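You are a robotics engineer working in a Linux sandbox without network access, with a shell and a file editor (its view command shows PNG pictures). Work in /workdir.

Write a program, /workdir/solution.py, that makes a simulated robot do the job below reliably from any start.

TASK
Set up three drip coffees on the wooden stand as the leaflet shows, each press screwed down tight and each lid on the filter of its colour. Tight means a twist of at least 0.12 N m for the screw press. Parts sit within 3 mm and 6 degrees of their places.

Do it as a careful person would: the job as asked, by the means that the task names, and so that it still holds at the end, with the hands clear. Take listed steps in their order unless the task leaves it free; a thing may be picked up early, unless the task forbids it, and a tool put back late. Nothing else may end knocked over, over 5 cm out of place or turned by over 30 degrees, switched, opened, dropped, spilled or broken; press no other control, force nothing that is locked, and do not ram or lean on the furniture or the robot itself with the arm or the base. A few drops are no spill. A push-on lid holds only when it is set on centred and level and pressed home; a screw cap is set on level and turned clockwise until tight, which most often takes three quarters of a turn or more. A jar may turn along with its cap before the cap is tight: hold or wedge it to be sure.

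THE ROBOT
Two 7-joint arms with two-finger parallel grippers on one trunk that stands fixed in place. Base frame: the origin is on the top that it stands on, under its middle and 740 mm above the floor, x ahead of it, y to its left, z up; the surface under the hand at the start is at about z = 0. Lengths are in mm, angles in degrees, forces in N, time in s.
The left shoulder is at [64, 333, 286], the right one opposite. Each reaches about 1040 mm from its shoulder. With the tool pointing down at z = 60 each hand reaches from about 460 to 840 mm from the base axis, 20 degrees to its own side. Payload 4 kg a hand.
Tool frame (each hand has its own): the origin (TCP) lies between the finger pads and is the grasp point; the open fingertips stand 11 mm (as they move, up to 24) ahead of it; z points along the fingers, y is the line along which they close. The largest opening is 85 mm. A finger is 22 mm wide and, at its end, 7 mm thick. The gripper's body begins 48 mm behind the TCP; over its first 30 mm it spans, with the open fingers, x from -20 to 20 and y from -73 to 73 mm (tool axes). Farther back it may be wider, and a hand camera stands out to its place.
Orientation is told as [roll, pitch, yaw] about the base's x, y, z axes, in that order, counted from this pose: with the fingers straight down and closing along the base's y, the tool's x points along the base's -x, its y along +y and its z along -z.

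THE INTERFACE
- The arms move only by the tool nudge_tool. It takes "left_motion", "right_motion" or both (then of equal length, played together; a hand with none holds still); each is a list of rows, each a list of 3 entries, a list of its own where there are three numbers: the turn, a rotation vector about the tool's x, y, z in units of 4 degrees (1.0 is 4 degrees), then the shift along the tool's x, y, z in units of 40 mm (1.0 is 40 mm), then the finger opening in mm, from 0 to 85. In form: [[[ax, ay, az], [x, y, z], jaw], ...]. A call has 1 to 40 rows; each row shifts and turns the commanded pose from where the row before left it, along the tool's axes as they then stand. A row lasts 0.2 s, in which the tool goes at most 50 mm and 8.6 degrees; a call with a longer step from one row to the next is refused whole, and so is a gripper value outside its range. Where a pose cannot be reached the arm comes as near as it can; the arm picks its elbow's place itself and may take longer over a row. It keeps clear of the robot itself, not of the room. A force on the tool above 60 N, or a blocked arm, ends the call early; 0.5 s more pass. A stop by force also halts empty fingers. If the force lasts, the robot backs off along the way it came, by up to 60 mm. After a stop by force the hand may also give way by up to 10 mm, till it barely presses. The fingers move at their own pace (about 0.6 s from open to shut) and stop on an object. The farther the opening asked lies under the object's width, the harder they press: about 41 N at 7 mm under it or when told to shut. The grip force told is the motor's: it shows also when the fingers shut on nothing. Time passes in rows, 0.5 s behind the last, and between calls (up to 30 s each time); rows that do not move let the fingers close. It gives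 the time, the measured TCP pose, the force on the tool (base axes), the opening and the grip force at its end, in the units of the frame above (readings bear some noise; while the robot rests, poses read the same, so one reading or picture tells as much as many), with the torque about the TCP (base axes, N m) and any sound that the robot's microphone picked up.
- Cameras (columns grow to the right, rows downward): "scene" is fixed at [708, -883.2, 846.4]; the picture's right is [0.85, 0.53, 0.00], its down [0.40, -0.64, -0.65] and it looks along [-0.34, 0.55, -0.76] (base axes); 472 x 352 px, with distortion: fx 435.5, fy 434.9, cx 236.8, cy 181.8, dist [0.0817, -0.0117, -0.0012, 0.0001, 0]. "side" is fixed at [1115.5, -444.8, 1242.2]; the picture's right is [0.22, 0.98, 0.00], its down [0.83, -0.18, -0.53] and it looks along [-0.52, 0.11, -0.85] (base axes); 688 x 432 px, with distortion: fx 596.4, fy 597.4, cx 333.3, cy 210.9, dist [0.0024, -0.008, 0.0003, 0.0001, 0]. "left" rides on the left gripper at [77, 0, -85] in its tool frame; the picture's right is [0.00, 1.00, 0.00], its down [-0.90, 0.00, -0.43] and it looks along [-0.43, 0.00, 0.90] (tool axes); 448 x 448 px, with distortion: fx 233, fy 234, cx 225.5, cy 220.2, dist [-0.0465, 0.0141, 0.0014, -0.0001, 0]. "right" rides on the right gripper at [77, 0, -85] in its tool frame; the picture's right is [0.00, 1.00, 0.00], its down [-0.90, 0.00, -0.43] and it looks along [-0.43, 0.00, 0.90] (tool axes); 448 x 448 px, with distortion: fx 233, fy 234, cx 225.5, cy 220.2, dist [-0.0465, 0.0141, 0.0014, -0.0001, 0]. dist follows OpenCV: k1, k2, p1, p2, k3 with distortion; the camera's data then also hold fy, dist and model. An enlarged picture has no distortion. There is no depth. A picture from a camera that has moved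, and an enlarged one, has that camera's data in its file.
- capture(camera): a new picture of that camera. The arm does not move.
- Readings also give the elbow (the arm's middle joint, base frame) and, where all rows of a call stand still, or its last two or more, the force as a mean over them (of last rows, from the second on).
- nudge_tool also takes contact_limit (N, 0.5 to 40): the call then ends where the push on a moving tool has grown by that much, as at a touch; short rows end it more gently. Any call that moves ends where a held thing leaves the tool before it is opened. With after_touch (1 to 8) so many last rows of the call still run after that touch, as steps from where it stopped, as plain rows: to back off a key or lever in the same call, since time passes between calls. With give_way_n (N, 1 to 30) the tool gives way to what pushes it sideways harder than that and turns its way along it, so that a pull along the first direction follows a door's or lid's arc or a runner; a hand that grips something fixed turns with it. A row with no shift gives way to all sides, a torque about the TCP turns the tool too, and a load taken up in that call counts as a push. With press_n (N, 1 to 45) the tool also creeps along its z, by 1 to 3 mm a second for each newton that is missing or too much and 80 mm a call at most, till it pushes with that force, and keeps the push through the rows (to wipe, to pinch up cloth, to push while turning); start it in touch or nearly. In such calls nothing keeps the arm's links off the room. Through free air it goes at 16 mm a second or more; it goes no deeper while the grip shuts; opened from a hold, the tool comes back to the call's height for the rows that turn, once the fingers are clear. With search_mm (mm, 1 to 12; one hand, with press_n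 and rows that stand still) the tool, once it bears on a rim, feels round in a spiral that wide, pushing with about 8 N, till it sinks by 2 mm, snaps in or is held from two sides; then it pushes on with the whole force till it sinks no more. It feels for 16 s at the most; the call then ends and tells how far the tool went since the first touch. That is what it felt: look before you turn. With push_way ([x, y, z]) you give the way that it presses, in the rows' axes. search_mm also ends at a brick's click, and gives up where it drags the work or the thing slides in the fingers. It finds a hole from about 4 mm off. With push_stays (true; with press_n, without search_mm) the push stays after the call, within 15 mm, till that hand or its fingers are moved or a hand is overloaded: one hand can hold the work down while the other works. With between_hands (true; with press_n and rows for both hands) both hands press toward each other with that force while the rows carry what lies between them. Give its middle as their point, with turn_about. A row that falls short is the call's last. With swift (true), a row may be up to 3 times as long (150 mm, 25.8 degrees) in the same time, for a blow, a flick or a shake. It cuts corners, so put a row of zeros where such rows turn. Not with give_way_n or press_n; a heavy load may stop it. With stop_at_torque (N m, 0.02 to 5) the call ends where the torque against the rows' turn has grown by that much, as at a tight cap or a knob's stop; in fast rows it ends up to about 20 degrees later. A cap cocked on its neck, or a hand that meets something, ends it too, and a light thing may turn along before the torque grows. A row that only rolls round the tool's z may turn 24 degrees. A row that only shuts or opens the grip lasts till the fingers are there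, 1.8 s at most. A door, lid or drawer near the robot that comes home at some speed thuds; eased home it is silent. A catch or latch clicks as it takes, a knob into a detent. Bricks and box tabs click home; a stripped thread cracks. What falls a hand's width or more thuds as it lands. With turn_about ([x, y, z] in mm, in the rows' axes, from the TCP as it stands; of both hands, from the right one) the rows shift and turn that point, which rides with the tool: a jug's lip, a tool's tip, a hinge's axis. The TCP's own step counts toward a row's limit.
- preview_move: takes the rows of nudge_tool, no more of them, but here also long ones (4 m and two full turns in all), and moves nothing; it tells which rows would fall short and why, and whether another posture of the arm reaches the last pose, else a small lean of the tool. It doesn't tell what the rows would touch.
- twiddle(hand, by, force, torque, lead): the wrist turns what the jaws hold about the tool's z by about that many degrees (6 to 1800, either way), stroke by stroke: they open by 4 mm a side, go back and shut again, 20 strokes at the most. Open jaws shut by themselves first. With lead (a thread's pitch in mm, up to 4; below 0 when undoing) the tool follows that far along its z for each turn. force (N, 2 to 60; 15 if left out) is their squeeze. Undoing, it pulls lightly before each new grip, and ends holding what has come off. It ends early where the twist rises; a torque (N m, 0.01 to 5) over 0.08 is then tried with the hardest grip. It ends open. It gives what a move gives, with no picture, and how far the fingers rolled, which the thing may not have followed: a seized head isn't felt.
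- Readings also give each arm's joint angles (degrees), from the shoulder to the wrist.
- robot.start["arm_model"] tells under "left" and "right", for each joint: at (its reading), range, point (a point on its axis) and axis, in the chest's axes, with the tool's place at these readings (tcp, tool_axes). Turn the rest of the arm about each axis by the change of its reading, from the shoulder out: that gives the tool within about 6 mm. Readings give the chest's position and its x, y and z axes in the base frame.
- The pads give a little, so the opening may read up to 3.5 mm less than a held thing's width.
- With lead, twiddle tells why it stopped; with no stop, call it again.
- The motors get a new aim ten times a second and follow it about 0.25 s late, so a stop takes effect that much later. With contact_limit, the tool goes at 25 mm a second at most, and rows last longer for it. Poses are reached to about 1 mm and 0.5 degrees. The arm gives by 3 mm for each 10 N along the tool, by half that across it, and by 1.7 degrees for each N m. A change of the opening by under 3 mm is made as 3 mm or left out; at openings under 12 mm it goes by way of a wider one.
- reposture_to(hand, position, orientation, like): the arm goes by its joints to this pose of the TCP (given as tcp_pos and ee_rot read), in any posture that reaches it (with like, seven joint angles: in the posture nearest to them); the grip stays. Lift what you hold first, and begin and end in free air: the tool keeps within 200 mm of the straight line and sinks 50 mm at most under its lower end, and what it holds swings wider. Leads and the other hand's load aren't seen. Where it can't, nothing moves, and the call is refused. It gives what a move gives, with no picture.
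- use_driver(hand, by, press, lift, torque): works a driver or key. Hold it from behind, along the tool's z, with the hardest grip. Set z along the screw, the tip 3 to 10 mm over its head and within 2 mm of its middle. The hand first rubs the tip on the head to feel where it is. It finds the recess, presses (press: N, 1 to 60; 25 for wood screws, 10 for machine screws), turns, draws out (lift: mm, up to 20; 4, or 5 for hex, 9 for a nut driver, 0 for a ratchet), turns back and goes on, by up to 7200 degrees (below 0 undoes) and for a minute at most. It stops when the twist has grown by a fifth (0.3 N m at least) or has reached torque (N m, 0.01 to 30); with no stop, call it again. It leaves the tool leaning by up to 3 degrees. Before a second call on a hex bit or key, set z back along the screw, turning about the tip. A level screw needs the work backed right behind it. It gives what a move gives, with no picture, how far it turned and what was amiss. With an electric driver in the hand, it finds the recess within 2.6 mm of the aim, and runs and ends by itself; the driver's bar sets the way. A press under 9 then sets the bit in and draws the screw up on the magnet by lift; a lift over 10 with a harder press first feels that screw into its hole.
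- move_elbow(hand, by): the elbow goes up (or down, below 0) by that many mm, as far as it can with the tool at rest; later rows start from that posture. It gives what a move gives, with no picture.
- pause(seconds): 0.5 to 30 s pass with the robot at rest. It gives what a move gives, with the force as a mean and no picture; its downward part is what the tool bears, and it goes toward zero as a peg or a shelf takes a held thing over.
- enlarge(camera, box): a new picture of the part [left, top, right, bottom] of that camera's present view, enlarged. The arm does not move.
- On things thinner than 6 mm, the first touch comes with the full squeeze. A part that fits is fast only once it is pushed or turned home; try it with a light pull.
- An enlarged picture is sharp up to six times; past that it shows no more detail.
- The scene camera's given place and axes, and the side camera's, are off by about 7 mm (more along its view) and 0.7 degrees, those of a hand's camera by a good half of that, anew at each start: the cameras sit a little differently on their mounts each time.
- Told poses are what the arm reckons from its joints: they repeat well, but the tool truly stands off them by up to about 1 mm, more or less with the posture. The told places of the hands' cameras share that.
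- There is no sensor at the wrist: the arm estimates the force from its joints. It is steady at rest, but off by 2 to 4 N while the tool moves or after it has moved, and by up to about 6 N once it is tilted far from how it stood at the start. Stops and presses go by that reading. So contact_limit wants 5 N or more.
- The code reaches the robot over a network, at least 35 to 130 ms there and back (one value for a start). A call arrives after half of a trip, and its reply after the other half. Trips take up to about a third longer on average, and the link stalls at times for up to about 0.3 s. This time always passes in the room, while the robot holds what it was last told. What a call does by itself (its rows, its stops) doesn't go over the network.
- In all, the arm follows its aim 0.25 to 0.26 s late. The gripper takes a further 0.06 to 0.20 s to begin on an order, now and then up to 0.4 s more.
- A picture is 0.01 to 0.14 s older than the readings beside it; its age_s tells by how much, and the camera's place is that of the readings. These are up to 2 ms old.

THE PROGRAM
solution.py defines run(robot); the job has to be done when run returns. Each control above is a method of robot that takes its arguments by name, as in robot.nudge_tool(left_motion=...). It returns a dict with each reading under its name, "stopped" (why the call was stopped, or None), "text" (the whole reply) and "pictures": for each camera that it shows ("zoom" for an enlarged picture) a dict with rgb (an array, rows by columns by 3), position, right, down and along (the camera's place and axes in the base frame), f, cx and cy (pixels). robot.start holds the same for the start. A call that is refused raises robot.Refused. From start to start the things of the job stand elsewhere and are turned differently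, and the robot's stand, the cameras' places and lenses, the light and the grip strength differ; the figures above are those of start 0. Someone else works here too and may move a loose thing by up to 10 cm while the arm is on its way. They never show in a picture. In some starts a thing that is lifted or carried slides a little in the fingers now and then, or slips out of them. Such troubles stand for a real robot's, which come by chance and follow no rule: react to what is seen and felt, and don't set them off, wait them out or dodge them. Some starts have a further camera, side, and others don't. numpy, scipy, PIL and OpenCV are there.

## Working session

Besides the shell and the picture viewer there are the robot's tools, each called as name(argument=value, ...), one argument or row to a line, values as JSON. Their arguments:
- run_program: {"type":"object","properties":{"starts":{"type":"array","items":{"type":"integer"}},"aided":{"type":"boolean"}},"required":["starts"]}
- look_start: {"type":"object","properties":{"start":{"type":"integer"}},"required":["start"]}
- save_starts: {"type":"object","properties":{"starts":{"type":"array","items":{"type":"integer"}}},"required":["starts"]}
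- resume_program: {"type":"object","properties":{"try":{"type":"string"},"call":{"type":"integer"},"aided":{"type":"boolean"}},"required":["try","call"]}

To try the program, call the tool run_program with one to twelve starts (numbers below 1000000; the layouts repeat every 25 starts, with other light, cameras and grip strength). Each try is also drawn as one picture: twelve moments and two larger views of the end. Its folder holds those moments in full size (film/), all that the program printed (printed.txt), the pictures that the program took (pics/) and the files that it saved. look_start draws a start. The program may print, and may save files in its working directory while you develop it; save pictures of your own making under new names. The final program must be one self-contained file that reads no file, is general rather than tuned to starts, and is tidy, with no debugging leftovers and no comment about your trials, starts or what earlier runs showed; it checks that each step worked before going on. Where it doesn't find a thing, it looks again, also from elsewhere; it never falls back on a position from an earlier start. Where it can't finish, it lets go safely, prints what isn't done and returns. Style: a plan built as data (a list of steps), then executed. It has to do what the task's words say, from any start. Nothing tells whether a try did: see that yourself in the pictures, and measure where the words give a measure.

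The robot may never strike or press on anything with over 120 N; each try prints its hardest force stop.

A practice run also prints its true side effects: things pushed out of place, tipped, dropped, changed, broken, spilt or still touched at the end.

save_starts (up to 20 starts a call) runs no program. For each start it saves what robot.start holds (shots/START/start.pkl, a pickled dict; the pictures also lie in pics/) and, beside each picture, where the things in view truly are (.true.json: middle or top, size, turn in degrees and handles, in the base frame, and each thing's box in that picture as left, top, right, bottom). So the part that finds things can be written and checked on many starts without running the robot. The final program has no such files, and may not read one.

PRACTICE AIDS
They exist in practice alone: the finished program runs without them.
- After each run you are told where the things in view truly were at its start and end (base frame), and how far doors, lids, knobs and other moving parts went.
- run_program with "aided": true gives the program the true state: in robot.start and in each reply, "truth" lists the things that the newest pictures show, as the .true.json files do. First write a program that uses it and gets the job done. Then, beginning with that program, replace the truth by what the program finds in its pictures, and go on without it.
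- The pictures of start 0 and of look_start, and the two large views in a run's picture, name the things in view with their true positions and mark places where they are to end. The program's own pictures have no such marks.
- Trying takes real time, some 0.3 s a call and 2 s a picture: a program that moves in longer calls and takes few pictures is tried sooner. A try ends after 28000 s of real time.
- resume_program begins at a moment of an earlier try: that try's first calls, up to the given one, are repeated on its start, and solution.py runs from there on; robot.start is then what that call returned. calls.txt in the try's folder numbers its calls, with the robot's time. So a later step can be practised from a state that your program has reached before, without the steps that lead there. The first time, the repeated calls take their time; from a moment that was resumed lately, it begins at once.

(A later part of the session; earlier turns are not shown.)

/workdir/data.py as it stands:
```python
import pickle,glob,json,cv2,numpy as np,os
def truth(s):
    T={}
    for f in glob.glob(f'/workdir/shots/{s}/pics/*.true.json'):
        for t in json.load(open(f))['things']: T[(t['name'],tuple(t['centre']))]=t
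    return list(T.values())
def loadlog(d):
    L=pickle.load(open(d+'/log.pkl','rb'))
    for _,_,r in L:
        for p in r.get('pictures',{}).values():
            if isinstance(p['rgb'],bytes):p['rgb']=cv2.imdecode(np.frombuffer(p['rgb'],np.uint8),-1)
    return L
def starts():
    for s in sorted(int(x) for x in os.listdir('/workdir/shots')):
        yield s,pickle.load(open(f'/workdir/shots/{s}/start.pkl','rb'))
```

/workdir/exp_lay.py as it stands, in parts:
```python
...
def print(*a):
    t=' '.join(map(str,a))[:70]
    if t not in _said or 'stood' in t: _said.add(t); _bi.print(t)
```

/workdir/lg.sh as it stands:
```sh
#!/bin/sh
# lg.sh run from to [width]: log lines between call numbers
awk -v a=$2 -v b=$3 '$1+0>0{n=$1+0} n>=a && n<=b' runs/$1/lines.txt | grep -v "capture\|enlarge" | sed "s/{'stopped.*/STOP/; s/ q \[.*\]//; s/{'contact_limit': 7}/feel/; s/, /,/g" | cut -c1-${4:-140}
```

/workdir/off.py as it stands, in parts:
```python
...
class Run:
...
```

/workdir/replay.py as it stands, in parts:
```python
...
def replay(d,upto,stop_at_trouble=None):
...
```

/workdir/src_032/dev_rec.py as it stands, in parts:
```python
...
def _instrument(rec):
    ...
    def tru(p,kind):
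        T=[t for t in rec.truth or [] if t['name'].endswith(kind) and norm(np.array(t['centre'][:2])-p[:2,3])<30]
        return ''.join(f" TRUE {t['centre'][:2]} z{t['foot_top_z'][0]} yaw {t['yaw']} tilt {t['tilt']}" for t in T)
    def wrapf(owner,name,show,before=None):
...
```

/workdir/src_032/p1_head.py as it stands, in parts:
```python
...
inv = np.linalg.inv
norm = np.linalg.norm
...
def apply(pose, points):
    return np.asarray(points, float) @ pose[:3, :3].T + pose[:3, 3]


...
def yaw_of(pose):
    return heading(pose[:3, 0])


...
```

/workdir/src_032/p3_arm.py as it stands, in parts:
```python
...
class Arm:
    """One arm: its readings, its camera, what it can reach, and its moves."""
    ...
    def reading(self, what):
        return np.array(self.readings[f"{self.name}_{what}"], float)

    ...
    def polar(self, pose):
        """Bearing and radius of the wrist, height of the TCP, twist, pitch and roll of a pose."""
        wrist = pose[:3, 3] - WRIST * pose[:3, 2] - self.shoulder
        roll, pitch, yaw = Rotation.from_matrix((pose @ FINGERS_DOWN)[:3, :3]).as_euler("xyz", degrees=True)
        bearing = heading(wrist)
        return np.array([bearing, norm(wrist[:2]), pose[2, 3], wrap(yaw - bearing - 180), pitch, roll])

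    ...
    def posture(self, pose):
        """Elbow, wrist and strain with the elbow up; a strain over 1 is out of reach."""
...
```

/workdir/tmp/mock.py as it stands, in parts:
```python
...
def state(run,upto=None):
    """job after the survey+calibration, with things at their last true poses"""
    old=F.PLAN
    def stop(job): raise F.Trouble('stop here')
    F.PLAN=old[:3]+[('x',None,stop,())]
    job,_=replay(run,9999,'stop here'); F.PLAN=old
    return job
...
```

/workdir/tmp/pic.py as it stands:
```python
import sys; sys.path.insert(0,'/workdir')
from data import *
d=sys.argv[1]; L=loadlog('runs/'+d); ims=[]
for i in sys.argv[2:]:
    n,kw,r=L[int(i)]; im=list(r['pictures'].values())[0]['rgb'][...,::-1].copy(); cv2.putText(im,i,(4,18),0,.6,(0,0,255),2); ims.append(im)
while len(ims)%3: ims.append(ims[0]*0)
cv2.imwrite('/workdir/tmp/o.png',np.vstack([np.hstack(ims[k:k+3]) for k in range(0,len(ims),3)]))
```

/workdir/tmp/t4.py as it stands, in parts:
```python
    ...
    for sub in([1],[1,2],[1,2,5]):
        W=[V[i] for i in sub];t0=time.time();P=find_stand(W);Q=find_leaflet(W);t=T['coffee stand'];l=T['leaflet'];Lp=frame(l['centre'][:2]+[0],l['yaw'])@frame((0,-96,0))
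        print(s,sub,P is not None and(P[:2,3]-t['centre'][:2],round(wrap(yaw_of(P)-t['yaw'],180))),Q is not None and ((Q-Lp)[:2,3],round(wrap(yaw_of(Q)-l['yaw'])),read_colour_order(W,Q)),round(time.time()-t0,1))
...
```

```bash
cd /workdir && python3 tmp/pic.py 032_start128 191 194 198 205 208 211 && cp tmp/o.png tmp/o1.png && python3 tmp/pic.py 032_start135 59 62 63 && cp tmp/o.png tmp/o2.png; ./lg.sh 032_start128 191 194 250; grep -n "^19[1-4] " runs/032_start128/lines.txt | cut -c1-200
```

```text
  # locate glass [288.5,-133.7,9.4] yaw 120 tilt 0.1 agree 1.00 TRUE [289.0,-134.0] z10.0 yaw 14.0 tilt 0
  # measure_seat [288.5,-133.7,89.0] yaw 120 tilt 0.0
193 nudge r 28  t 290.9 [287.7,-134.1,166.9] [0.1,-0.2,-179.9] F [-3.7,-3.7,3.9] Tz -0.02 w 59.6 31.1 
  # locate filter [290.4,-131.4,105.2] yaw -180 tilt 4.2 agree 0.30 TRUE [288.0,-135.0] z91.0 yaw -155.0 tilt 2
### TROUBLE the gold filter does not show in the fingers
### recover  cpu 34
260:191 enlarge {'camera': 'right', 'box': [169, 29, 291, 151]} 
263:193 nudge r 28  t 290.9 [287.7, -134.1, 166.9] [0.1, -0.2, -179.9] F [-3.7, -3.7, 3.9] Tz -0.02 w 59.6 31.1 q [0, 0, -40] 
264:194 enlarge {'camera': 'right', 'box': [90, 137, 372, 419]} 
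```

View /workdir/tmp/o1.png

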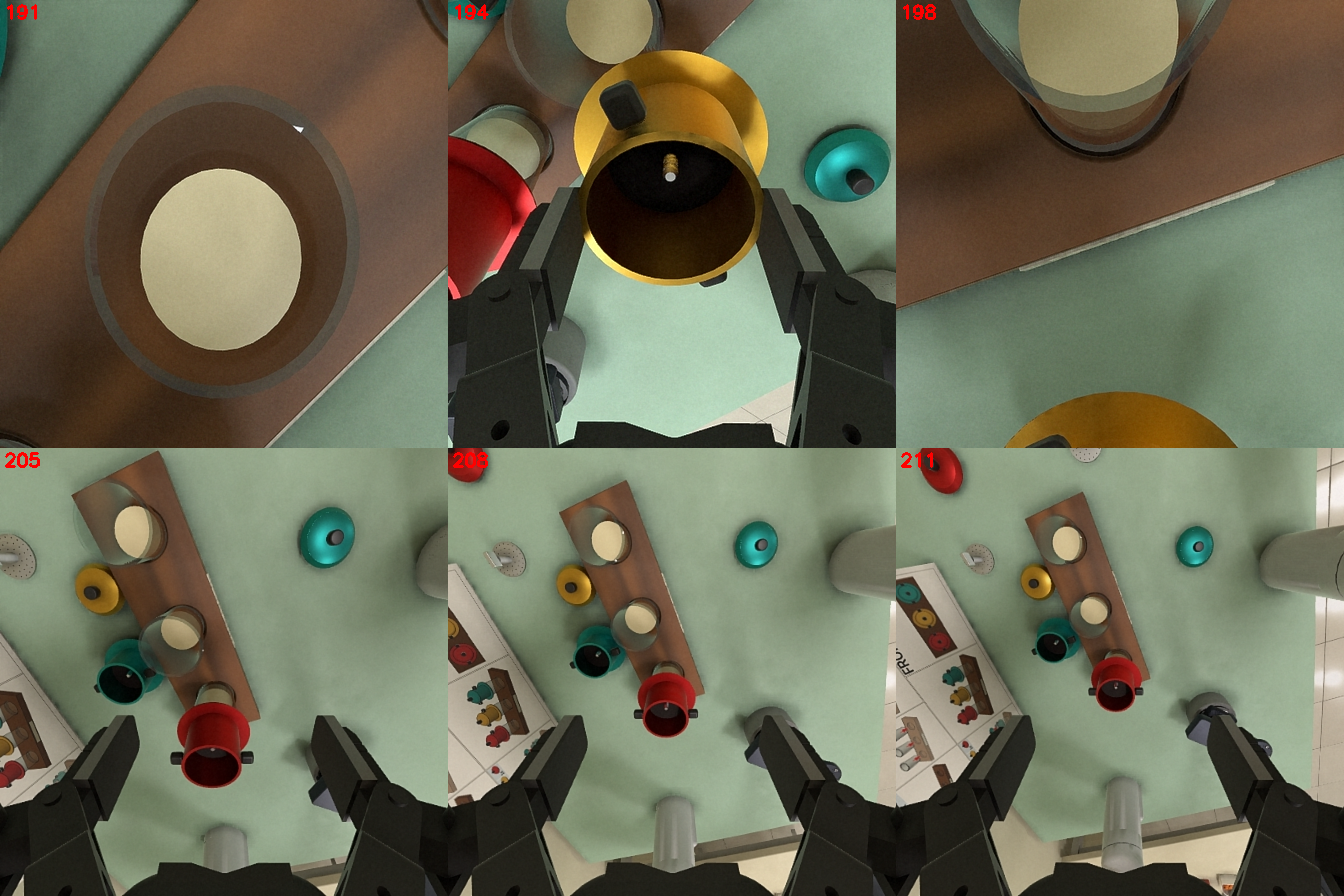

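View /workdir/tmp/o2.png

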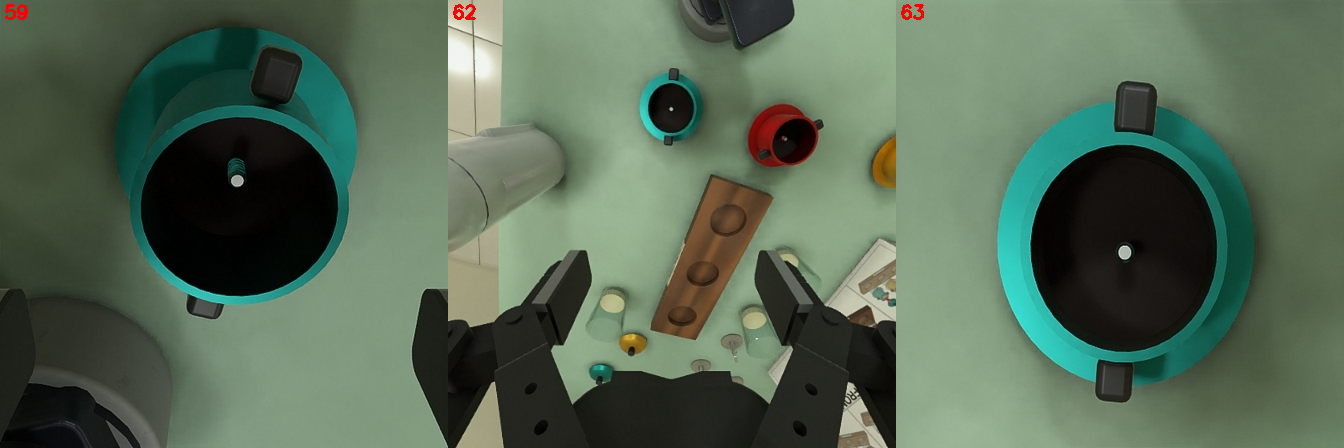

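```bash
cd /workdir && grep -n "TROUBLE\|blocked" runs/032_start130/lines.txt | cut -c1-260 | head -20; cat tmp/elb.py; ls runs/032_start130; grep -n " l " runs/032_start130/lines.txt | cut -c1-170 | sed 's/F \[.*w / /' | head -70
```

```text
102:47 nudge l 28  t 68.1 [350.3, 329.7, 368.9] [-0.1, 0.2, -179.7] F [-1.1, 1.8, -0.4] Tz 0.03 w 85.2 0.0 q [51, 6, -8] {'stopped': 'stopped in row 28 (left hand): the arm was blocked (upper arm on something outside); the commanded pose is now the measured on
103:### TROUBLE the left arm was stopped: stopped in row 28 (left hand): the arm was blocked (upper arm on something outside); the commanded pose is now the measured one
215:146 nudge l 25  t 209.2 [352.8, 328.6, 364.6] [0.1, -0.1, 179.8] F [-1.5, 1.2, -0.4] Tz -0.07 w 84.9 0.0 q [55, 6, -7] {'stopped': 'stopped in row 25 (left hand): the arm was blocked (upper arm on something outside); the commanded pose is now the measured 
216:### TROUBLE the left arm was stopped: stopped in row 25 (left hand): the arm was blocked (upper arm on something outside); the commanded pose is now the measured one
266:### TROUBLE the right arm was stopped: stopped in row 11 (right hand): the held thing left the tool; the commanded pose is now the measured one
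import sys; sys.path.insert(0,'/workdir')
from off import *
class R: pass
for d in sys.argv[1:]:
    run=Run(d); rob=R(); rob.start=run.L[0][2]; rd=dict(rob.start); arms={h:Arm(rob,h,rd) for h in('left','right')}
    out={h:[] for h in arms}
    for i,(n,kw,r) in enumerate(run.L):
        rd.update(run.state[i])
        for h,a in arms.items():
            e,w,s=a.posture(a.pose); way=unit(w-a.shoulder); side=unit(np.cross(UP,way)); f=unit(w-e); z=a.pose[:3,2]
            roll=np.degrees(np.arctan2(side@z,np.cross(side,f)@z))
            q=a.reading('joint angles'); out[h].append([norm(a.reading('elbow')-e),roll,q[2],q[4],q[5],q[6],i])
    for h in arms:
        o=np.array(out[h]); k=o[:,0].argmax()
        print(d[5:],h,'dev max %.0f at %d p90 %.0f'%(o[k,0],k,np.percentile(o[:,0],90)),'roll %.0f'%abs(o[:,1]).max(),'q3 %.0f q5 %.0f q6 %.0f..%.0f q7 %.0f'%(abs(o[:,2]).max(),abs(o[:,3]).max(),o[:,4].min(),o[:,4].max(),abs(o[:,5]).max()))
calls.txt
film
film.png
lines.txt
log.pkl
pics
printed.txt
solution.py
5:6 nudge l 28  t 22.0 [329.1, 61.5, 359.9] [0.0, 15.0, 134.9]  85.2 0.1 q [-30, -1, 1] 
58:23 nudge l 8  t 36.0 [305.7, -132.6, 339.3] [-0.3, 10.0, 118.0]  85.2 0.2 q [-37, 18, -14] 
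79:31 nudge l 18  t 44.4 [166.4, -183.6, 110.0] [0.2, 0.0, 1.7]  85.2 0.0 q [-56, 46, 65] 
83:33 move_ l 0 {'hand': 'left', 'by': 300} t 47.3 [166.5, -183.6, 109.5] [0.1, 0.0, 1.7]  85.2 0.0 q [-8, 6, 95] 
84:35 nudge l 18  t 51.7 [166.2, -183.2, 219.8] [-0.1, -0.1, 101.6]  85.2 0.0 q [18, -10, 8] 
88:38 nudge l 5  t 53.9 [148.9, -99.7, 150.2] [-0.1, 0.0, 101.5]  85.2 0.0 q [18, -10, 10] 
92:41 nudge l 5  t 56.1 [166.2, -183.8, 109.5] [-0.1, -0.1, 101.5]  85.2 0.0 q [16, -12, 10] 
96:44 nudge l 19  t 61.2 [166.7, -183.4, 109.8] [0.1, -0.3, -158.1]  85.2 0.1 q [42, -34, -73] 
102:47 nudge l 28  t 68.1 [350.3, 329.7, 368.9] [-0.1, 0.2, -179.7]  28 (left hand): the a
188:122 nudge l 17  t 177.5 [625.6, 143.1, 191.9] [-0.3, 0.1, 165.1]  85.2 0.1 q [42, -30, 15] {'stops so far': 1}
192:126 nudge l 4  t 180.5 [625.8, 145.0, 116.2] [0.2, 0.1, 165.1]  85.2 0.1 q [41, -34, 19] {'stops so far': 1}
195:129 nudge l 2  t 182.0 [626.0, 144.9, 116.6] [0.2, 0.1, 165.1]  85.2 0.0 q [41, -34, 19] {'stops so far': 1}
196:130 nudge l 10 {'contact_limit': 7} t 184.6 [626.1, 144.6, 71.0] [0.2, 0.1, 165.1]  85.2 0.0 q [39, -35, 20] {'stops so far': 1}
197:131 nudge l 1  t 186.3 [626.1, 144.7, 72.0] [0.4, 0.1, 165.1]  63.9 37.6 q [39, -35, 20] {'stops so far': 1}
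198:132 nudge l 4  t 187.7 [626.9, 144.4, 116.7] [0.3, 0.1, 165.1]  63.9 37.1 q [41, -34, 19] {'stops so far': 1}
199:134 nudge l 21  t 192.8 [452.0, -45.2, 118.4] [-0.1, -0.1, 120.0]  63.9 38.0 q [32, -25, 35] {'stops so far': 1}
202:137 nudge l 7  t 195.1 [496.2, -121.5, 118.6] [-0.1, -0.1, 120.0]  63.9 37.2 q [32, -26, 29] {'stops so far': 1}
206:139 nudge l 3  t 196.9 [496.2, -121.0, 99.9] [0.5, -0.2, 120.0]  63.9 37.4 q [31, -27, 30] {'stops so far': 1}
207:140 nudge l 10 {'contact_limit': 7} t 199.5 [495.9, -121.7, 82.3] [0.8, 0.1, 120.0]  63.9 37.8 q [30, -28, 30] {'stops so far': 1}
208:141 nudge l 1  t 200.5 [496.1, -121.8, 80.9] [0.8, 0.1, 120.0]  84.9 0.0 q [30, -28, 30] {'stops so far': 1}
209:142 nudge l 3  t 201.8 [495.9, -121.3, 126.3] [0.8, 0.1, 120.0]  84.9 0.0 q [30, -26, 29] {'stops so far': 1}
210:143 nudge l 1  t 202.6 [495.8, -121.3, 125.9] [0.8, 0.1, 120.0]  84.9 0.0 q [30, -26, 29] {'stops so far': 1}
215:146 nudge l 25  t 209.2 [352.8, 328.6, 364.6] [0.1, -0.1, 179.8]  25 (left hand): the
322:225 nudge l 27  t 325.6 [165.2, -184.1, 165.2] [-0.2, 0.1, 175.0]  84.9 0.1 q [40, -27, -52] {'stops so far': 2}
327:229 nudge l 4  t 328.6 [168.6, -180.1, 90.3] [-0.1, 0.0, 175.1]  84.9 0.1 q [36, -31, -48] {'stops so far': 2}
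331:232 nudge l 2  t 330.0 [168.8, -180.4, 90.3] [-0.1, 0.0, 175.6]  84.9 0.0 q [38, -31, -48] {'stops so far': 2}
332:233 nudge l 10 {'contact_limit': 7} t 332.6 [168.6, -181.1, 45.0] [-0.2, 0.0, 175.6]  84.9 0.1 q [35, -34, -47] {'stops so far': 2}
333:234 nudge l 1  t 333.8 [168.6, -181.1, 45.2] [-0.1, 0.0, 175.6]  60.1 35.6 q [35, -34, -47] {'stops so far': 2}
334:235 nudge l 4  t 335.2 [168.4, -180.7, 90.4] [-0.1, 0.0, 175.6]  60.1 35.6 q [38, -31, -48] {'stops so far': 2}
335:237 nudge l 37  t 343.5 [497.6, -34.4, 162.9] [0.4, 0.2, 90.0]  60.1 35.9 q [16, -12, 59] {'stops so far': 2}
339:240 nudge l 7  t 345.9 [495.0, -122.6, 164.8] [-0.3, 0.0, 90.0]  60.1 35.3 q [16, -12, 51] {'stops so far': 2}
343:242 nudge l 3  t 347.7 [497.0, -122.1, 146.5] [0.1, -0.2, 90.0]  60.1 35.0 q [15, -12, 51] {'stops so far': 2}
344:243 nudge l 7 {'contact_limit': 7} t 349.7 [496.9, -122.2, 134.3] [0.0, -0.1, 90.0]  60.1 35.6 q [15, -12, 51] {'stops so far': 2}
345:244 nudge l 1  t 350.9 [497.0, -122.1, 133.3] [0.0, -0.1, 90.0]  85.2 0.0 q [15, -12, 51] {'stops so far': 2}
346:245 nudge l 3  t 352.1 [496.8, -121.9, 178.9] [0.0, -0.1, 90.0]  85.2 0.0 q [15, -11, 50] {'stops so far': 2}
347:246 nudge l 1  t 352.9 [496.8, -122.1, 178.8] [0.0, -0.1, 90.0]  85.2 0.1 q [15, -11, 50] {'stops so far': 2}
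353:249 nudge l 23  t 359.0 [351.6, 330.3, 371.4] [0.1, 0.0, 179.9]  85.2 0.0 q [40, 3, -4] {'stops so far': 2}
539:410 nudge l 19  t 656.0 [741.2, 193.6, 176.2] [0.0, 15.0, -157.7]  85.2 0.1 q [43, -29, -21] {'stops so far': 2}
544:414 nudge l 4  t 659.1 [743.2, 196.1, 103.8] [0.1, 15.0, -157.7]  85.2 0.0 q [41, -31, -20] {'stops so far': 2}
548:417 nudge l 2  t 660.9 [744.2, 195.7, 103.6] [0.1, 15.0, -157.7]  19.5 0.0 q [41, -31, -20] {'stops so far': 2}
549:418 nudge l 10 {'contact_limit': 7} t 663.5 [743.5, 196.1, 57.2] [0.1, 14.9, -157.7]  19.5 0.0 q [39, -32, -19] {'stops so far': 2}
550:419 nudge l 1  t 664.7 [743.6, 196.0, 57.2] [0.1, 15.0, -157.7]  6.8 37.5 q [39, -32, -19] {'stops so far': 2}
551:420 nudge l 4  t 666.1 [744.2, 195.4, 102.7] [-0.2, 14.8, -157.8]  6.8 37.3 q [42, -31, -20] {'stops so far': 2}
552:422 nudge l 40  t 675.0 [400.0, -46.6, 183.8] [-0.1, 2.5, 135.0]  7.1 37.6 q [25, -15, 10] {'stops so far': 2}
553:423 nudge l 9  t 677.4 [383.0, -138.0, 232.3] [-0.1, -0.4, 119.9]  7.1 37.2 q [20, -12, 13] {'stops so far': 2}
558:426 nudge l 7  t 679.9 [426.4, -210.0, 231.9] [-0.3, 15.0, 119.9]  7.1 37.6 q [20, -17, 15] {'stops so far': 2}
562:428 nudge l 3  t 681.5 [425.7, -209.9, 211.4] [0.1, 14.6, 120.0]  7.1 37.7 q [19, -17, 15] {'stops so far': 2}
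563:429 nudge l 2  t 682.5 [425.8, -209.9, 211.8] [0.0, 14.6, 120.0]  7.1 37.5 q [19, -17, 15] {'stops so far': 2}
564:430 nudge l 20 {'contact_limit': 7} t 687.1 [425.8, -209.9, 173.5] [0.0, 14.8, 120.0]  7.1 37.2 q [18, -18, 16] {'stops so far': 2}
565:431 nudge l 1  t 688.2 [425.4, -209.9, 172.3] [0.0, 14.8, 120.0]  20.1 0.2 q [18, -18, 16] {'stops so far': 2}
566:432 nudge l 3  t 689.4 [425.8, -210.1, 217.8] [-0.1, 14.3, 120.0]  20.1 0.1 q [19, -16, 14] {'stops so far': 2}
567:433 nudge l 1  t 690.8 [425.8, -210.0, 217.7] [-0.1, 14.3, 120.0]  85.2 0.1 q [18, -16, 14] {'stops so far': 2}
571:436 nudge l 22  t 696.4 [349.7, 330.3, 370.0] [-0.1, 0.1, -179.9]  85.2 0.0 q [39, 4, -4] {'stops so far': 2}
727:575 nudge l 19  t 968.1 [770.6, 19.0, 178.1] [0.2, 22.0, 167.7]  85.2 0.0 q [31, -26, -2] {'stops so far': 2}
732:579 nudge l 4  t 971.8 [774.2, 23.0, 103.8] [0.2, 22.0, 168.2]  85.2 0.0 q [32, -29, 0] {'stops so far': 2}
736:582 nudge l 2  t 973.8 [774.0, 22.5, 103.9] [-0.2, 22.1, 168.0]  20.1 0.0 q [32, -29, 0] {'stops so far': 2}
737:583 nudge l 10 {'contact_limit': 7} t 976.4 [773.8, 23.0, 58.4] [-0.2, 22.1, 168.0]  20.1 0.0 q [30, -29, 1] {'stops so far': 2}
738:584 nudge l 1  t 977.6 [773.8, 23.1, 58.3] [-0.3, 22.1, 168.0]  6.8 37.4 q [30, -29, 1] {'stops so far': 2}
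739:585 nudge l 4  t 979.2 [773.9, 22.9, 103.8] [-0.2, 22.1, 168.1]  6.8 37.8 q [31, -28, 0] {'stops so far': 2}
740:587 nudge l 40  t 988.2 [417.3, 41.7, 158.8] [-0.2, 8.2, 165.7]  6.8 38.1 q [36, -19, -8] {'stops so far': 2}
741:588 nudge l 14  t 991.6 [411.4, -98.8, 232.5] [0.0, 0.4, 164.7]  6.8 37.4 q [34, -21, -20] {'stops so far': 2}
746:591 nudge l 23  t 997.3 [489.8, -119.9, 232.5] [0.2, 22.1, 164.7]  6.8 37.7 q [38, -14, -23] {'stops so far': 2}
750:593 nudge l 2  t 998.9 [489.8, -119.1, 217.8] [0.4, 21.9, 164.9]  6.8 38.0 q [38, -15, -23] {'stops so far': 2}
751:594 nudge l 2  t 999.9 [489.6, -119.3, 218.4] [0.5, 21.9, 164.9]  6.8 37.8 q [38, -15, -23] {'stops so far': 2}
752:595 nudge l 2  t 1000.9 [489.6, -119.3, 218.3] [0.5, 21.9, 164.9]  6.8 36.9 q [38, -15, -23] {'stops so far': 2}
753:596 nudge l 20 {'contact_limit': 7} t 1005.5 [490.0, -120.1, 179.4] [0.4, 21.9, 164.9]  6.8 37.4 q [38, -18, -22] {'stops so far': 2}
754:597 nudge l 1  t 1006.5 [490.4, -120.6, 180.2] [0.5, 21.9, 165.4]  20.1 0.0 q [38, -18, -22] {'stops so far': 2}
755:598 nudge l 3  t 1007.8 [490.3, -120.5, 224.9] [0.5, 21.9, 165.4]  20.1 0.0 q [39, -16, -23] {'stops so far': 2}
756:599 nudge l 1  t 1009.2 [490.3, -120.5, 224.9] [0.4, 21.9, 165.4]  85.2 0.0 q [39, -16, -23] {'stops so far': 2}
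760:602 nudge l 19  t 1014.2 [350.9, 330.8, 369.5] [0.0, 0.2, -180.0]  85.2 0.1 q [47, 5, -6] {'stops so far': 2}
```

View /workdir/runs/032_start130/film.png

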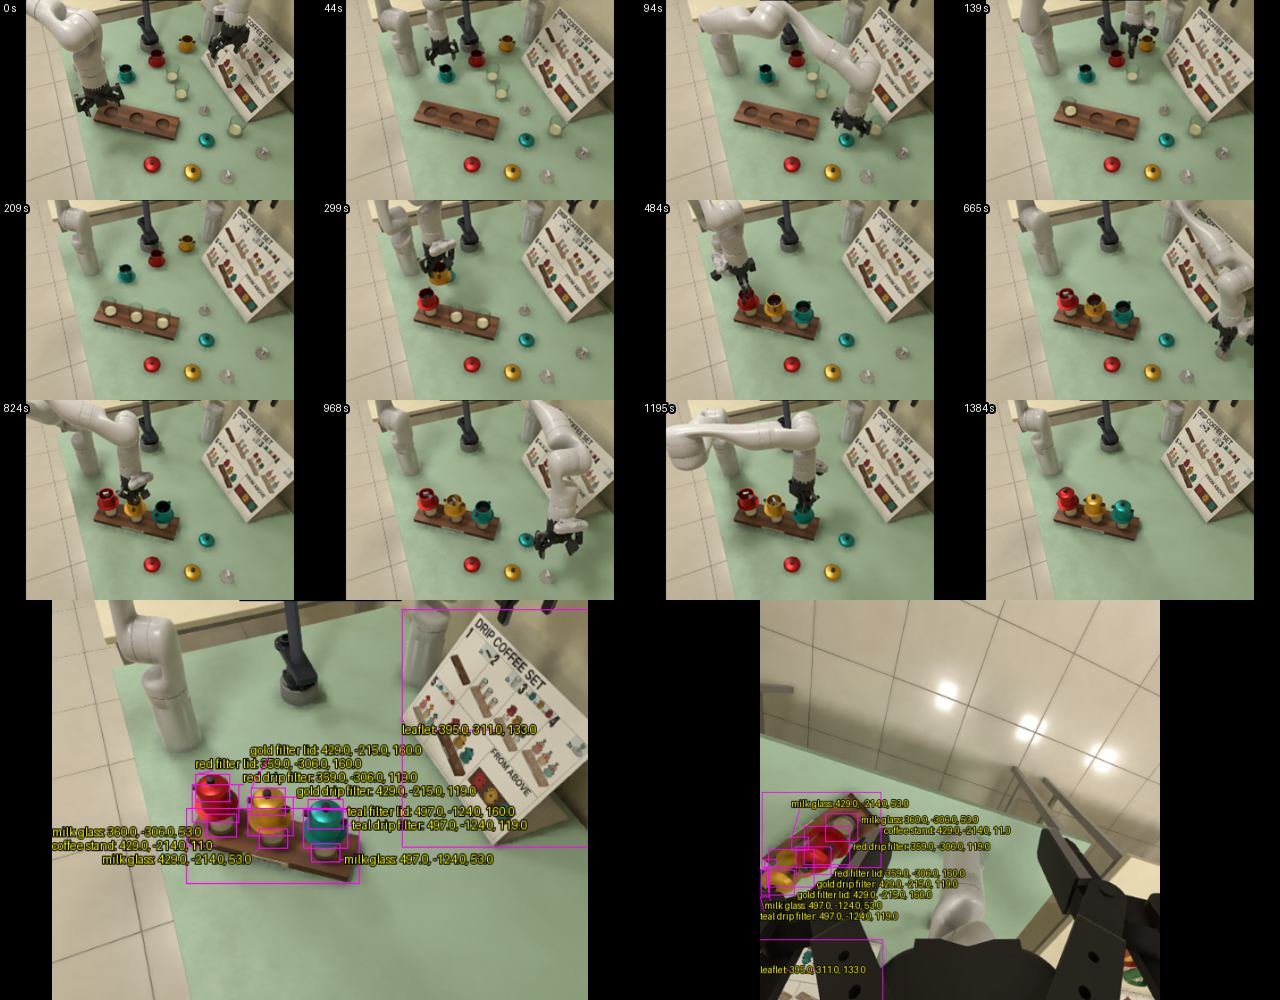

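```bash
cd /workdir && cat data.py | head -40; cat > tmp/wall.py <<'E'
import sys,glob; sys.path.insert(0,'/workdir')
import numpy as np, final as F
from data import *
from off import Run
from replay import replay
import io,contextlib
for d in sys.argv[1:]:
    L=loadlog('runs/'+d)
    with contextlib.redirect_stdout(io.StringIO()): job,_=replay(d,38)
    lf=job.room.leaflet; I=F.inv(lf)
    out=[]
    for h in('left','right'):
        a=job.arms[h]; ys=[(F.apply(I,r[h+'_elbow'])[1],i) for i,(n,k,r) in enumerate(L) if h+'_elbow' in r]
        y,i=max(ys)
        nom=[int(job.room.wall-F.apply(I,a.posture(p)[0])[1]) for p in a.rests]
        out.append(f"{h} shoulder y {F.apply(I,a.shoulder)[1]:.0f} max elbow y {y:.0f} at {i} rests {[round(a.polar(p)[0]) for p in a.rests]} elbow-wall {nom}")
    print(d,'wall %.0f yaw %.0f'%(job.room.wall,F.yaw_of(lf)),*out,sep=' | ',flush=True)
E
python3 tmp/wall.py $(cd runs; ls -d 032_*)
```

```text
import pickle,glob,json,cv2,numpy as np,os
def truth(s):
    T={}
    for f in glob.glob(f'/workdir/shots/{s}/pics/*.true.json'):
        for t in json.load(open(f))['things']: T[(t['name'],tuple(t['centre']))]=t
    return list(T.values())
def loadlog(d):
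    L=pickle.load(open(d+'/log.pkl','rb'))
    for _,_,r in L:
        for p in r.get('pictures',{}).values():
            if isinstance(p['rgb'],bytes):p['rgb']=cv2.imdecode(np.frombuffer(p['rgb'],np.uint8),-1)
    return L
def starts():
    for s in sorted(int(x) for x in os.listdir('/workdir/shots')):
        yield s,pickle.load(open(f'/workdir/shots/{s}/start.pkl','rb'))
032_start102 | wall 225 yaw -48 | left shoulder y -161 max elbow y -150 at 43 rests [18, 0, -20] elbow-wall [407, 403, 396] | right shoulder y -602 max elbow y -224 at 823 rests [-70, -52, -35] elbow-wall [818, 825, 832]
032_start109 | wall 225 yaw -45 | left shoulder y -86 max elbow y -63 at 2 rests [-20] elbow-wall [321] | right shoulder y -553 max elbow y -258 at 327 rests [-70, -52, -35] elbow-wall [768, 775, 781]
032_start125 | wall 225 yaw -48 | left shoulder y -167 max elbow y -118 at 2 rests [18, 0, -20] elbow-wall [413, 409, 403] | right shoulder y -609 max elbow y -312 at 113 rests [-70, -52, -35] elbow-wall [825, 832, 838]
032_start126 | wall 225 yaw -48 | left shoulder y -172 max elbow y -122 at 2 rests [18, 0, -20] elbow-wall [418, 414, 408] | right shoulder y -614 max elbow y -304 at 67 rests [-70, -52, -35] elbow-wall [830, 837, 844]
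032_start127 | wall 225 yaw -45 | left shoulder y -132 max elbow y -42 at 38 rests [0, -20] elbow-wall [372, 366] | right shoulder y -598 max elbow y -323 at 188 rests [-70, -52, -35] elbow-wall [813, 820, 827]
032_start128 | wall 225 yaw -48 | left shoulder y -175 max elbow y -54 at 3 rests [18, 0, -20] elbow-wall [421, 417, 410] | right shoulder y -616 max elbow y -295 at 223 rests [-70, -52, -35] elbow-wall [832, 839, 846]
032_start129 | wall 225 yaw -45 | left shoulder y -78 max elbow y -40 at 2 rests [-20] elbow-wall [312] | right shoulder y -544 max elbow y -264 at 224 rests [-70, -52, -35] elbow-wall [759, 766, 773]
032_start130 | wall 225 yaw 0 | left shoulder y 110 max elbow y 158 at 47 rests [0, -20] elbow-wall [115, 107] | right shoulder y -550 max elbow y -255 at 182 rests [-70, -52, -35] elbow-wall [753, 756, 761]
032_start131 | wall 225 yaw -48 | left shoulder y -159 max elbow y -129 at 173 rests [0, -20] elbow-wall [401, 394] | right shoulder y -600 max elbow y -271 at 157 rests [-70, -52, -35] elbow-wall [816, 823, 830]
032_start132 | wall 225 yaw -42 | left shoulder y -98 max elbow y -43 at 2 rests [0, -20] elbow-wall [338, 331] | right shoulder y -589 max elbow y -295 at 65 rests [-70, -52, -35] elbow-wall [802, 809, 816]
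032_start135 | wall 225 yaw -45 | left shoulder y -143 max elbow y -128 at 107 rests [0, -20] elbow-wall [384, 377] | right shoulder y -610 max elbow y -515 at 58 rests [-70, -52, -35] elbow-wall [824, 831, 838]
032_start137 | wall 225 yaw -42 | left shoulder y -104 max elbow y 45 at 671 rests [0, -20] elbow-wall [345, 338] | right shoulder y -595 max elbow y -253 at 258 rests [-70, -52, -35] elbow-wall [809, 815, 822]
```

```bash
cd /workdir && ls runs | awk -F_start '{ if ($2%25==5) print }' | tr '\n' ' '; cat > tmp/wall2.py <<'E'
import sys; sys.path.insert(0,'/workdir')
from off import *
class R: pass
for d in sys.argv[1:]:
    run=Run(d); rob=R(); rob.start=run.L[0][2]; rd=dict(rob.start); a=Arm(rob,'left',rd)
    last=None; out=[]
    for i,(n,kw,r) in enumerate(run.L):
        rd.update(run.state[i])
        e=a.reading('elbow')
        if last is None or norm(e-last)>40:
            last=e; p=a.polar(a.pose); nom=a.posture(a.pose)[0]
            out.append(f"{i}{n[0]} b{p[0]:.0f} r{p[1]:.0f} t{p[3]:.0f} y{nom[1]-223:.0f}>{e[1]-223:.0f}")
    print(d,' | '.join(out))
E
python3 tmp/wall2.py 032_start130 031_start105
```

```text
007_start5 024_start5 027_start55 028_start80 031_start105 032_start130 032_start130 0s b-26 r415 t-154 y55>120 | 6n b-45 r300 t-0 y115>115 | 23n b-62 r470 t0 y-32>-4 | 31n b-78 r526 t-100 y-160>-142 | 33m b-78 r525 t-100 y-160>-155 | 35n b-78 r525 t-0 y-118>-127 | 38n b-78 r439 t-0 y-85>-93 | 41n b-78 r525 t-0 y-160>-169 | 44n b-78 r524 t100 y-159>-190 | 47n b-0 r289 t0 y107>155 | 122n b-18 r595 t4 y14>-78 | 130n b-18 r595 t3 y5>-95 | 134n b-44 r543 t-16 y-87>-150 | 137n b-46 r628 t-14 y-134>-186 | 146n b-0 r293 t-0 y107>154 | 225n b-79 r526 t74 y-138>-165 | 233n b-78 r524 t74 y-189>-214 | 237n b-40 r570 t-50 y-73>-101 | 240n b-46 r627 t-44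 y-126>-148 | 249n b0 r292 t-0 y107>136 | 410n b-15 r630 t38 y21>-69 | 418n b-15 r631 t37 y15>-81 | 422n b-48 r494 t3 y-56>-94 | 423n b-55 r571 t-5 y-111>-135 | 436n b-0 r289 t0 y107>138 | 575n b-26 r662 t13 y-45>-96 | 583n b-25 r663 t13 y-54>-114 | 587n b-42 r420 t27 y-12>-74 | 588n b-51 r553 t35 y-86>-138 | 602n b0 r290 t-0 y107>146
031_start105 0s b-32 r465 t-148 y23>59 | 4n b-45 r299 t-0 y115>117 | 19n b-62 r471 t0 y-33>-16 | 25n b-79 r524 t-100 y-159>-143 | 27m b-79 r524 t-100 y-159>-156 | 29n b-78 r524 t0 y-118>-129 | 32n b-78 r439 t-0 y-84>-95 | 35n b-78 r524 t-0 y-159>-171 | 38n b-78 r523 t100 y-159>-192 | 40m b-78 r523 t100 y-159>-162 | 42n b0 r287 t-0 y107>121 | 116n b-18 r593 t4 y15>1 | 124n b-18 r597 t3 y4>-14 | 128n b-44 r543 t-16 y-87>-77 | 131n b-46 r627 t-14 y-134>-126 | 140n b-0 r290 t1 y107>118 | 195n b-78 r526 t73 y-138>-135 | 203n b-78 r523 t74 y-188>-184 | 207n b-72 r486 t55 y-139>-130 | 212n b-0 r289 t-0 y107>116 | 225n b-73 r512 t44 y-122>-112 | 230n b-72 r511 t44 y-154>-143 | 238n b-42 r551 t-33 y-71>-21 | 241n b-46 r626 t-29 y-125>-87 | 250n b0 r289 t0 y107>110 | 432n b-15 r626 t38 y22>21 | 440n b-15 r632 t38 y14>9 | 444n b-48 r494 t3 y-55>-18 | 445n b-55 r570 t-5 y-110>-78 | 458n b-0 r287 t0 y107>109 | 602n b-26 r661 t13 y-44>-28 | 610n b-25 r663 t13 y-53>-39 | 614n b-48 r514 t33 y-60>-43 | 621n b-52 r532 t37 y-97>-90 | 627n b0 r286 t-0 y107>114
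```

```bash
cd /workdir && cat tmp/stand.py; cat > tmp/offs.py <<'E'
import sys; sys.path.insert(0,'/workdir')
import numpy as np
from data import *
rows=[]
for d in sys.argv[1:]:
    L=loadlog('runs/'+d); T={}
    tr=[r['truth'] for n,k,r in L if r.get('truth')]
    last={}
    # newest truth of everything
    S=None; parts=[]
    for t in tr[-14:]:
        for x in t:
            if x['name']=='coffee stand': S=x
            else:
                parts=[p for p in parts if not(p['name']==x['name'] and (x['name'][:4] in('red ','gold','teal') or np.hypot(*np.subtract(p['centre'][:2],x['centre'][:2]))<20))]+[x]
    if S is None: continue
    G=[p for p in parts if 'glass' in p['name'] and p['foot_top_z'][0]>5]
    if len(G)<3: print(d,'glasses',len(G)); continue
    c=np.array(S['centre'][:2]); yaw=np.radians(S['yaw']); u=np.array([np.cos(yaw),np.sin(yaw)]); R=np.array([u,[-u[1],u[0]]])
    s=f"{d} stand {c} {S['yaw']}"
    for x in(-115,0,115):
        s+=' |'
        for kind in('glass','drip filter','lid'):
            P=[R@(np.array(p['centre'][:2])-c)-[x,0] for p in parts if p['name'].endswith(kind)]
            P=[p for p in P if np.hypot(*p)<20]
            if P: s+=f" {P[-1][0]:+.1f},{P[-1][1]:+.1f}"; rows.append((kind,x,*P[-1]))
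    print(s)
for kind in('glass','drip filter','lid'):
    A=np.array([r[1:] for r in rows if r[0]==kind]); n=np.hypot(A[:,1],A[:,2])
    print(kind,len(A),'mean',A[:,1:].mean(0).round(2),'sd',A[:,1:].std(0).round(2),'p50 %.1f p90 %.1f max %.1f'%(np.median(n),np.percentile(n,90),n.max()))
E
python3 tmp/offs.py $(cd runs; ls -d 032_* 031_*)
```

```text
import sys; sys.path.insert(0,'/workdir')
from off import *
import final as F
for d in sys.argv[1:]:
  R=Run(d); n=None; out=[]
  for l in open(R.d+'/lines.txt'):
    m=re.match(r'(\d+) capture',l)
    if m: n=int(m[1])
    if 'fit_stand' in l:
        v=R.view(n); T=[t for t in v.truth if t['name'].endswith('stand')][0]; P=frame((*T['centre'][:2],0),T['yaw'])
        hid=[Thing(kind_of(t['name']),'',shifted(true_pose(t),[3,2,0])).body for t in v.truth if kind_of(t['name']) and t['tilt']<20]
        g=P@frame((4,-3,0),2); p=fit_stand(v,g,hid)
        out.append(f"{n}:"+(f"None({len(visible_edges(v,STAND_EDGES,g,hid))})" if p is None else f"{(p[:2,3]-P[:2,3]).round(1)} {wrap(yaw_of(p)-yaw_of(P),180):.1f}"))
  print(d,*out[:8])
031_start100 stand [ 367. -189.] -49.0 | +0.1,+0.5 +0.1,+0.5 +0.8,+1.2 | -0.1,+1.4 -0.1,+1.4 -0.1,+1.4 | -0.0,-1.9 +0.6,-1.1 +0.5,+0.3
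031_start102 stand [ 360. -205.] -45.0 | +0.4,+1.4 -0.3,+0.7 | +0.0,+0.0 +0.0,+0.0 +0.0,+0.0 | -0.4,-0.0 +0.3,-0.7 +0.3,-0.7
031_start103 stand [ 290. -134.] -45.0 | -1.0,+1.4 -1.0,+1.4 -1.7,+2.1 | -1.4,+0.0 -2.1,-0.7 -1.4,-1.4 | -1.2,+0.7 -1.9,+1.4 -1.2,+0.7
031_start104 stand [ 289. -205.] -45.0 | +1.2,+0.7 +1.2,+0.7 +0.4,+1.4 | +0.0,+0.0 +0.7,-0.7 +1.4,-0.0 | +0.3,-0.7 -0.4,-0.0 +1.0,-0.0
031_start105 stand [ 428. -214.] 53.0 | +0.0,-0.3 +0.8,+0.3 +0.8,+0.3 | +0.6,-0.8 +0.6,-0.8 +1.4,-0.2 | -0.0,+0.3 -0.0,+0.3 +0.8,+0.9
031_start106 stand [ 371. -202.] -48.0 | +1.1,-1.0 +1.1,-1.0 +1.1,-1.0 | -0.8,+2.1 -0.1,+1.4 -0.8,+2.1 | -0.5,+3.2 +0.3,+2.5 -0.5,+3.2
031_start107 stand [ 358. -192.] -48.0 | +1.0,+0.4 +1.7,-0.3 +2.4,+0.5 | +0.0,+0.0 +0.0,+0.0 +0.0,+0.0 | +0.3,+2.5 +1.0,+1.8 +1.0,+1.8
031_start108 stand [ 303. -122.] -45.0 | +0.4,+1.4 +0.4,+0.0 +0.4,+0.0 | +0.0,+0.0 +1.4,-0.0 +1.4,-0.0 | -0.4,-1.4 +0.3,-2.1 +0.3,-2.1
031_start109 stand [ 292. -211.] -46.0 | +0.4,-0.6 +1.2,-1.3 +1.9,-0.6 | +0.0,+0.0 -0.7,-0.7 | +0.3,+1.3 +0.3,+1.3
031_start111 stand [ 360. -206.] -45.0 | +1.2,+0.7 +1.2,+0.7 +2.6,+0.7 | +0.7,+0.7 +0.7,+0.7 +1.4,+1.4 | +1.0,-0.0 +1.7,-0.7 +2.4,-0.0
031_start51 stand [ 339. -184.] -47.0 | +1.1,-0.4 +1.1,-0.4 +2.5,-0.4 | +0.7,+0.7 +1.4,+0.0 +1.4,+1.5 | +0.3,+1.9 +1.0,+1.2 +0.3,+1.9
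031_start62 stand [ 376. -210.] -49.0 | -1.3,+0.4 -1.3,+0.4 -1.4,+1.8 | -0.2,+2.8 +0.6,+2.2 +0.5,+3.6 | -0.1,-0.5 -0.9,+0.2 -0.2,+0.9
032_start102 stand [ 360. -205.] -45.0 | +0.4,+2.8 +1.2,+2.1 +1.2,+3.5 | +1.4,-0.0 +1.4,-0.0 +2.1,-0.7 | +1.0,-0.0 +0.3,-0.7 +1.0,-0.0
032_start109 stand [ 298. -211.] -44.0 | -1.0,+0.6 -1.0,+0.6 -0.3,+1.3 | -1.4,-1.4 -1.4,-1.4 -0.7,-2.1 | -0.4,-0.6 -1.1,+0.1 -1.1,+0.1
032_start125 stand [ 368. -190.] -49.0 | -1.4,+1.8 -0.6,+1.1 -1.4,+1.8 | -0.9,+2.1 -0.9,+2.1 -0.9,+2.1 | -0.1,-0.5 -0.8,-1.2 -0.8,-1.2
032_start126 stand [ 339. -184.] -47.0 | -0.3,-0.5 +0.4,-1.2 +0.4,-1.2 | -0.0,+1.4 -0.0,+1.4 -0.7,+0.7 | +0.3,+1.9 +0.3,+1.9 +0.3,+1.9
032_start127 stand [ 360. -206.] -45.0 | +0.4,+0.0 +0.4,+0.0 -0.3,-0.7 | +0.7,+0.7 +1.4,-0.0 +2.1,+0.7 | +1.0,+1.4 +1.0,+1.4 +1.7,+0.7
032_start128 stand [ 331. -102.] -43.0 | -1.7,+0.5 -2.4,+1.3 -1.7,+2.0 | -1.4,+1.5 -0.6,+2.1 -0.6,+2.1 | -1.1,-0.4 -1.8,-1.1 -1.8,-1.1
032_start129 stand [ 290. -205.] -45.0 | +1.2,+0.7 +1.9,+1.4 +1.9,+1.4 | +0.7,+2.1 +0.7,+2.1 +1.4,+2.8 | +1.0,-0.0 +1.7,-0.7 +1.7,-0.7
032_start130 stand [ 429. -214.] 53.0 | +0.0,-0.3 -0.6,+0.5 -0.6,+0.5 | +0.0,+0.0 -0.8,-0.6 -0.8,-0.6 | -2.2,-0.1 -2.2,-0.1 -2.2,-0.1
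032_start131 stand [ 372. -202.] -47.0 | -1.0,+0.2 -1.0,+0.2 -1.0,+0.2 | +0.7,-0.7 +0.7,-0.7 +0.7,+0.7 | -1.0,-2.4 -1.0,-2.4 -1.7,-1.7
032_start132 stand [ 358. -192.] -48.0 | +0.2,+1.1 +0.2,+1.1 +0.2,+1.1 | +0.7,+0.7 +0.7,+0.7 +1.3,+1.5 | +0.4,+1.1 -0.3,+0.3 -0.3,+0.3
032_start135 glasses 0
032_start137 stand [ 376. -210.] -49.0 | +0.2,-0.9 +0.9,-0.2 +0.9,-0.2 | +1.5,-1.3 +1.5,-1.3 +2.2,-0.6 | -0.2,+0.9 +0.5,+0.3 +0.5,+0.3
glass 69 mean [0.01 0.43] sd [0.82 1.13] p50 1.2 p90 2.2 max 3.2
drip filter 69 mean [0.13 0.26] sd [1.03 1.1 ] p50 1.4 p90 2.2 max 2.7
lid 66 mean [0.34 0.55] sd [1.22 1.27] p50 1.8 p90 2.6 max 3.7
```

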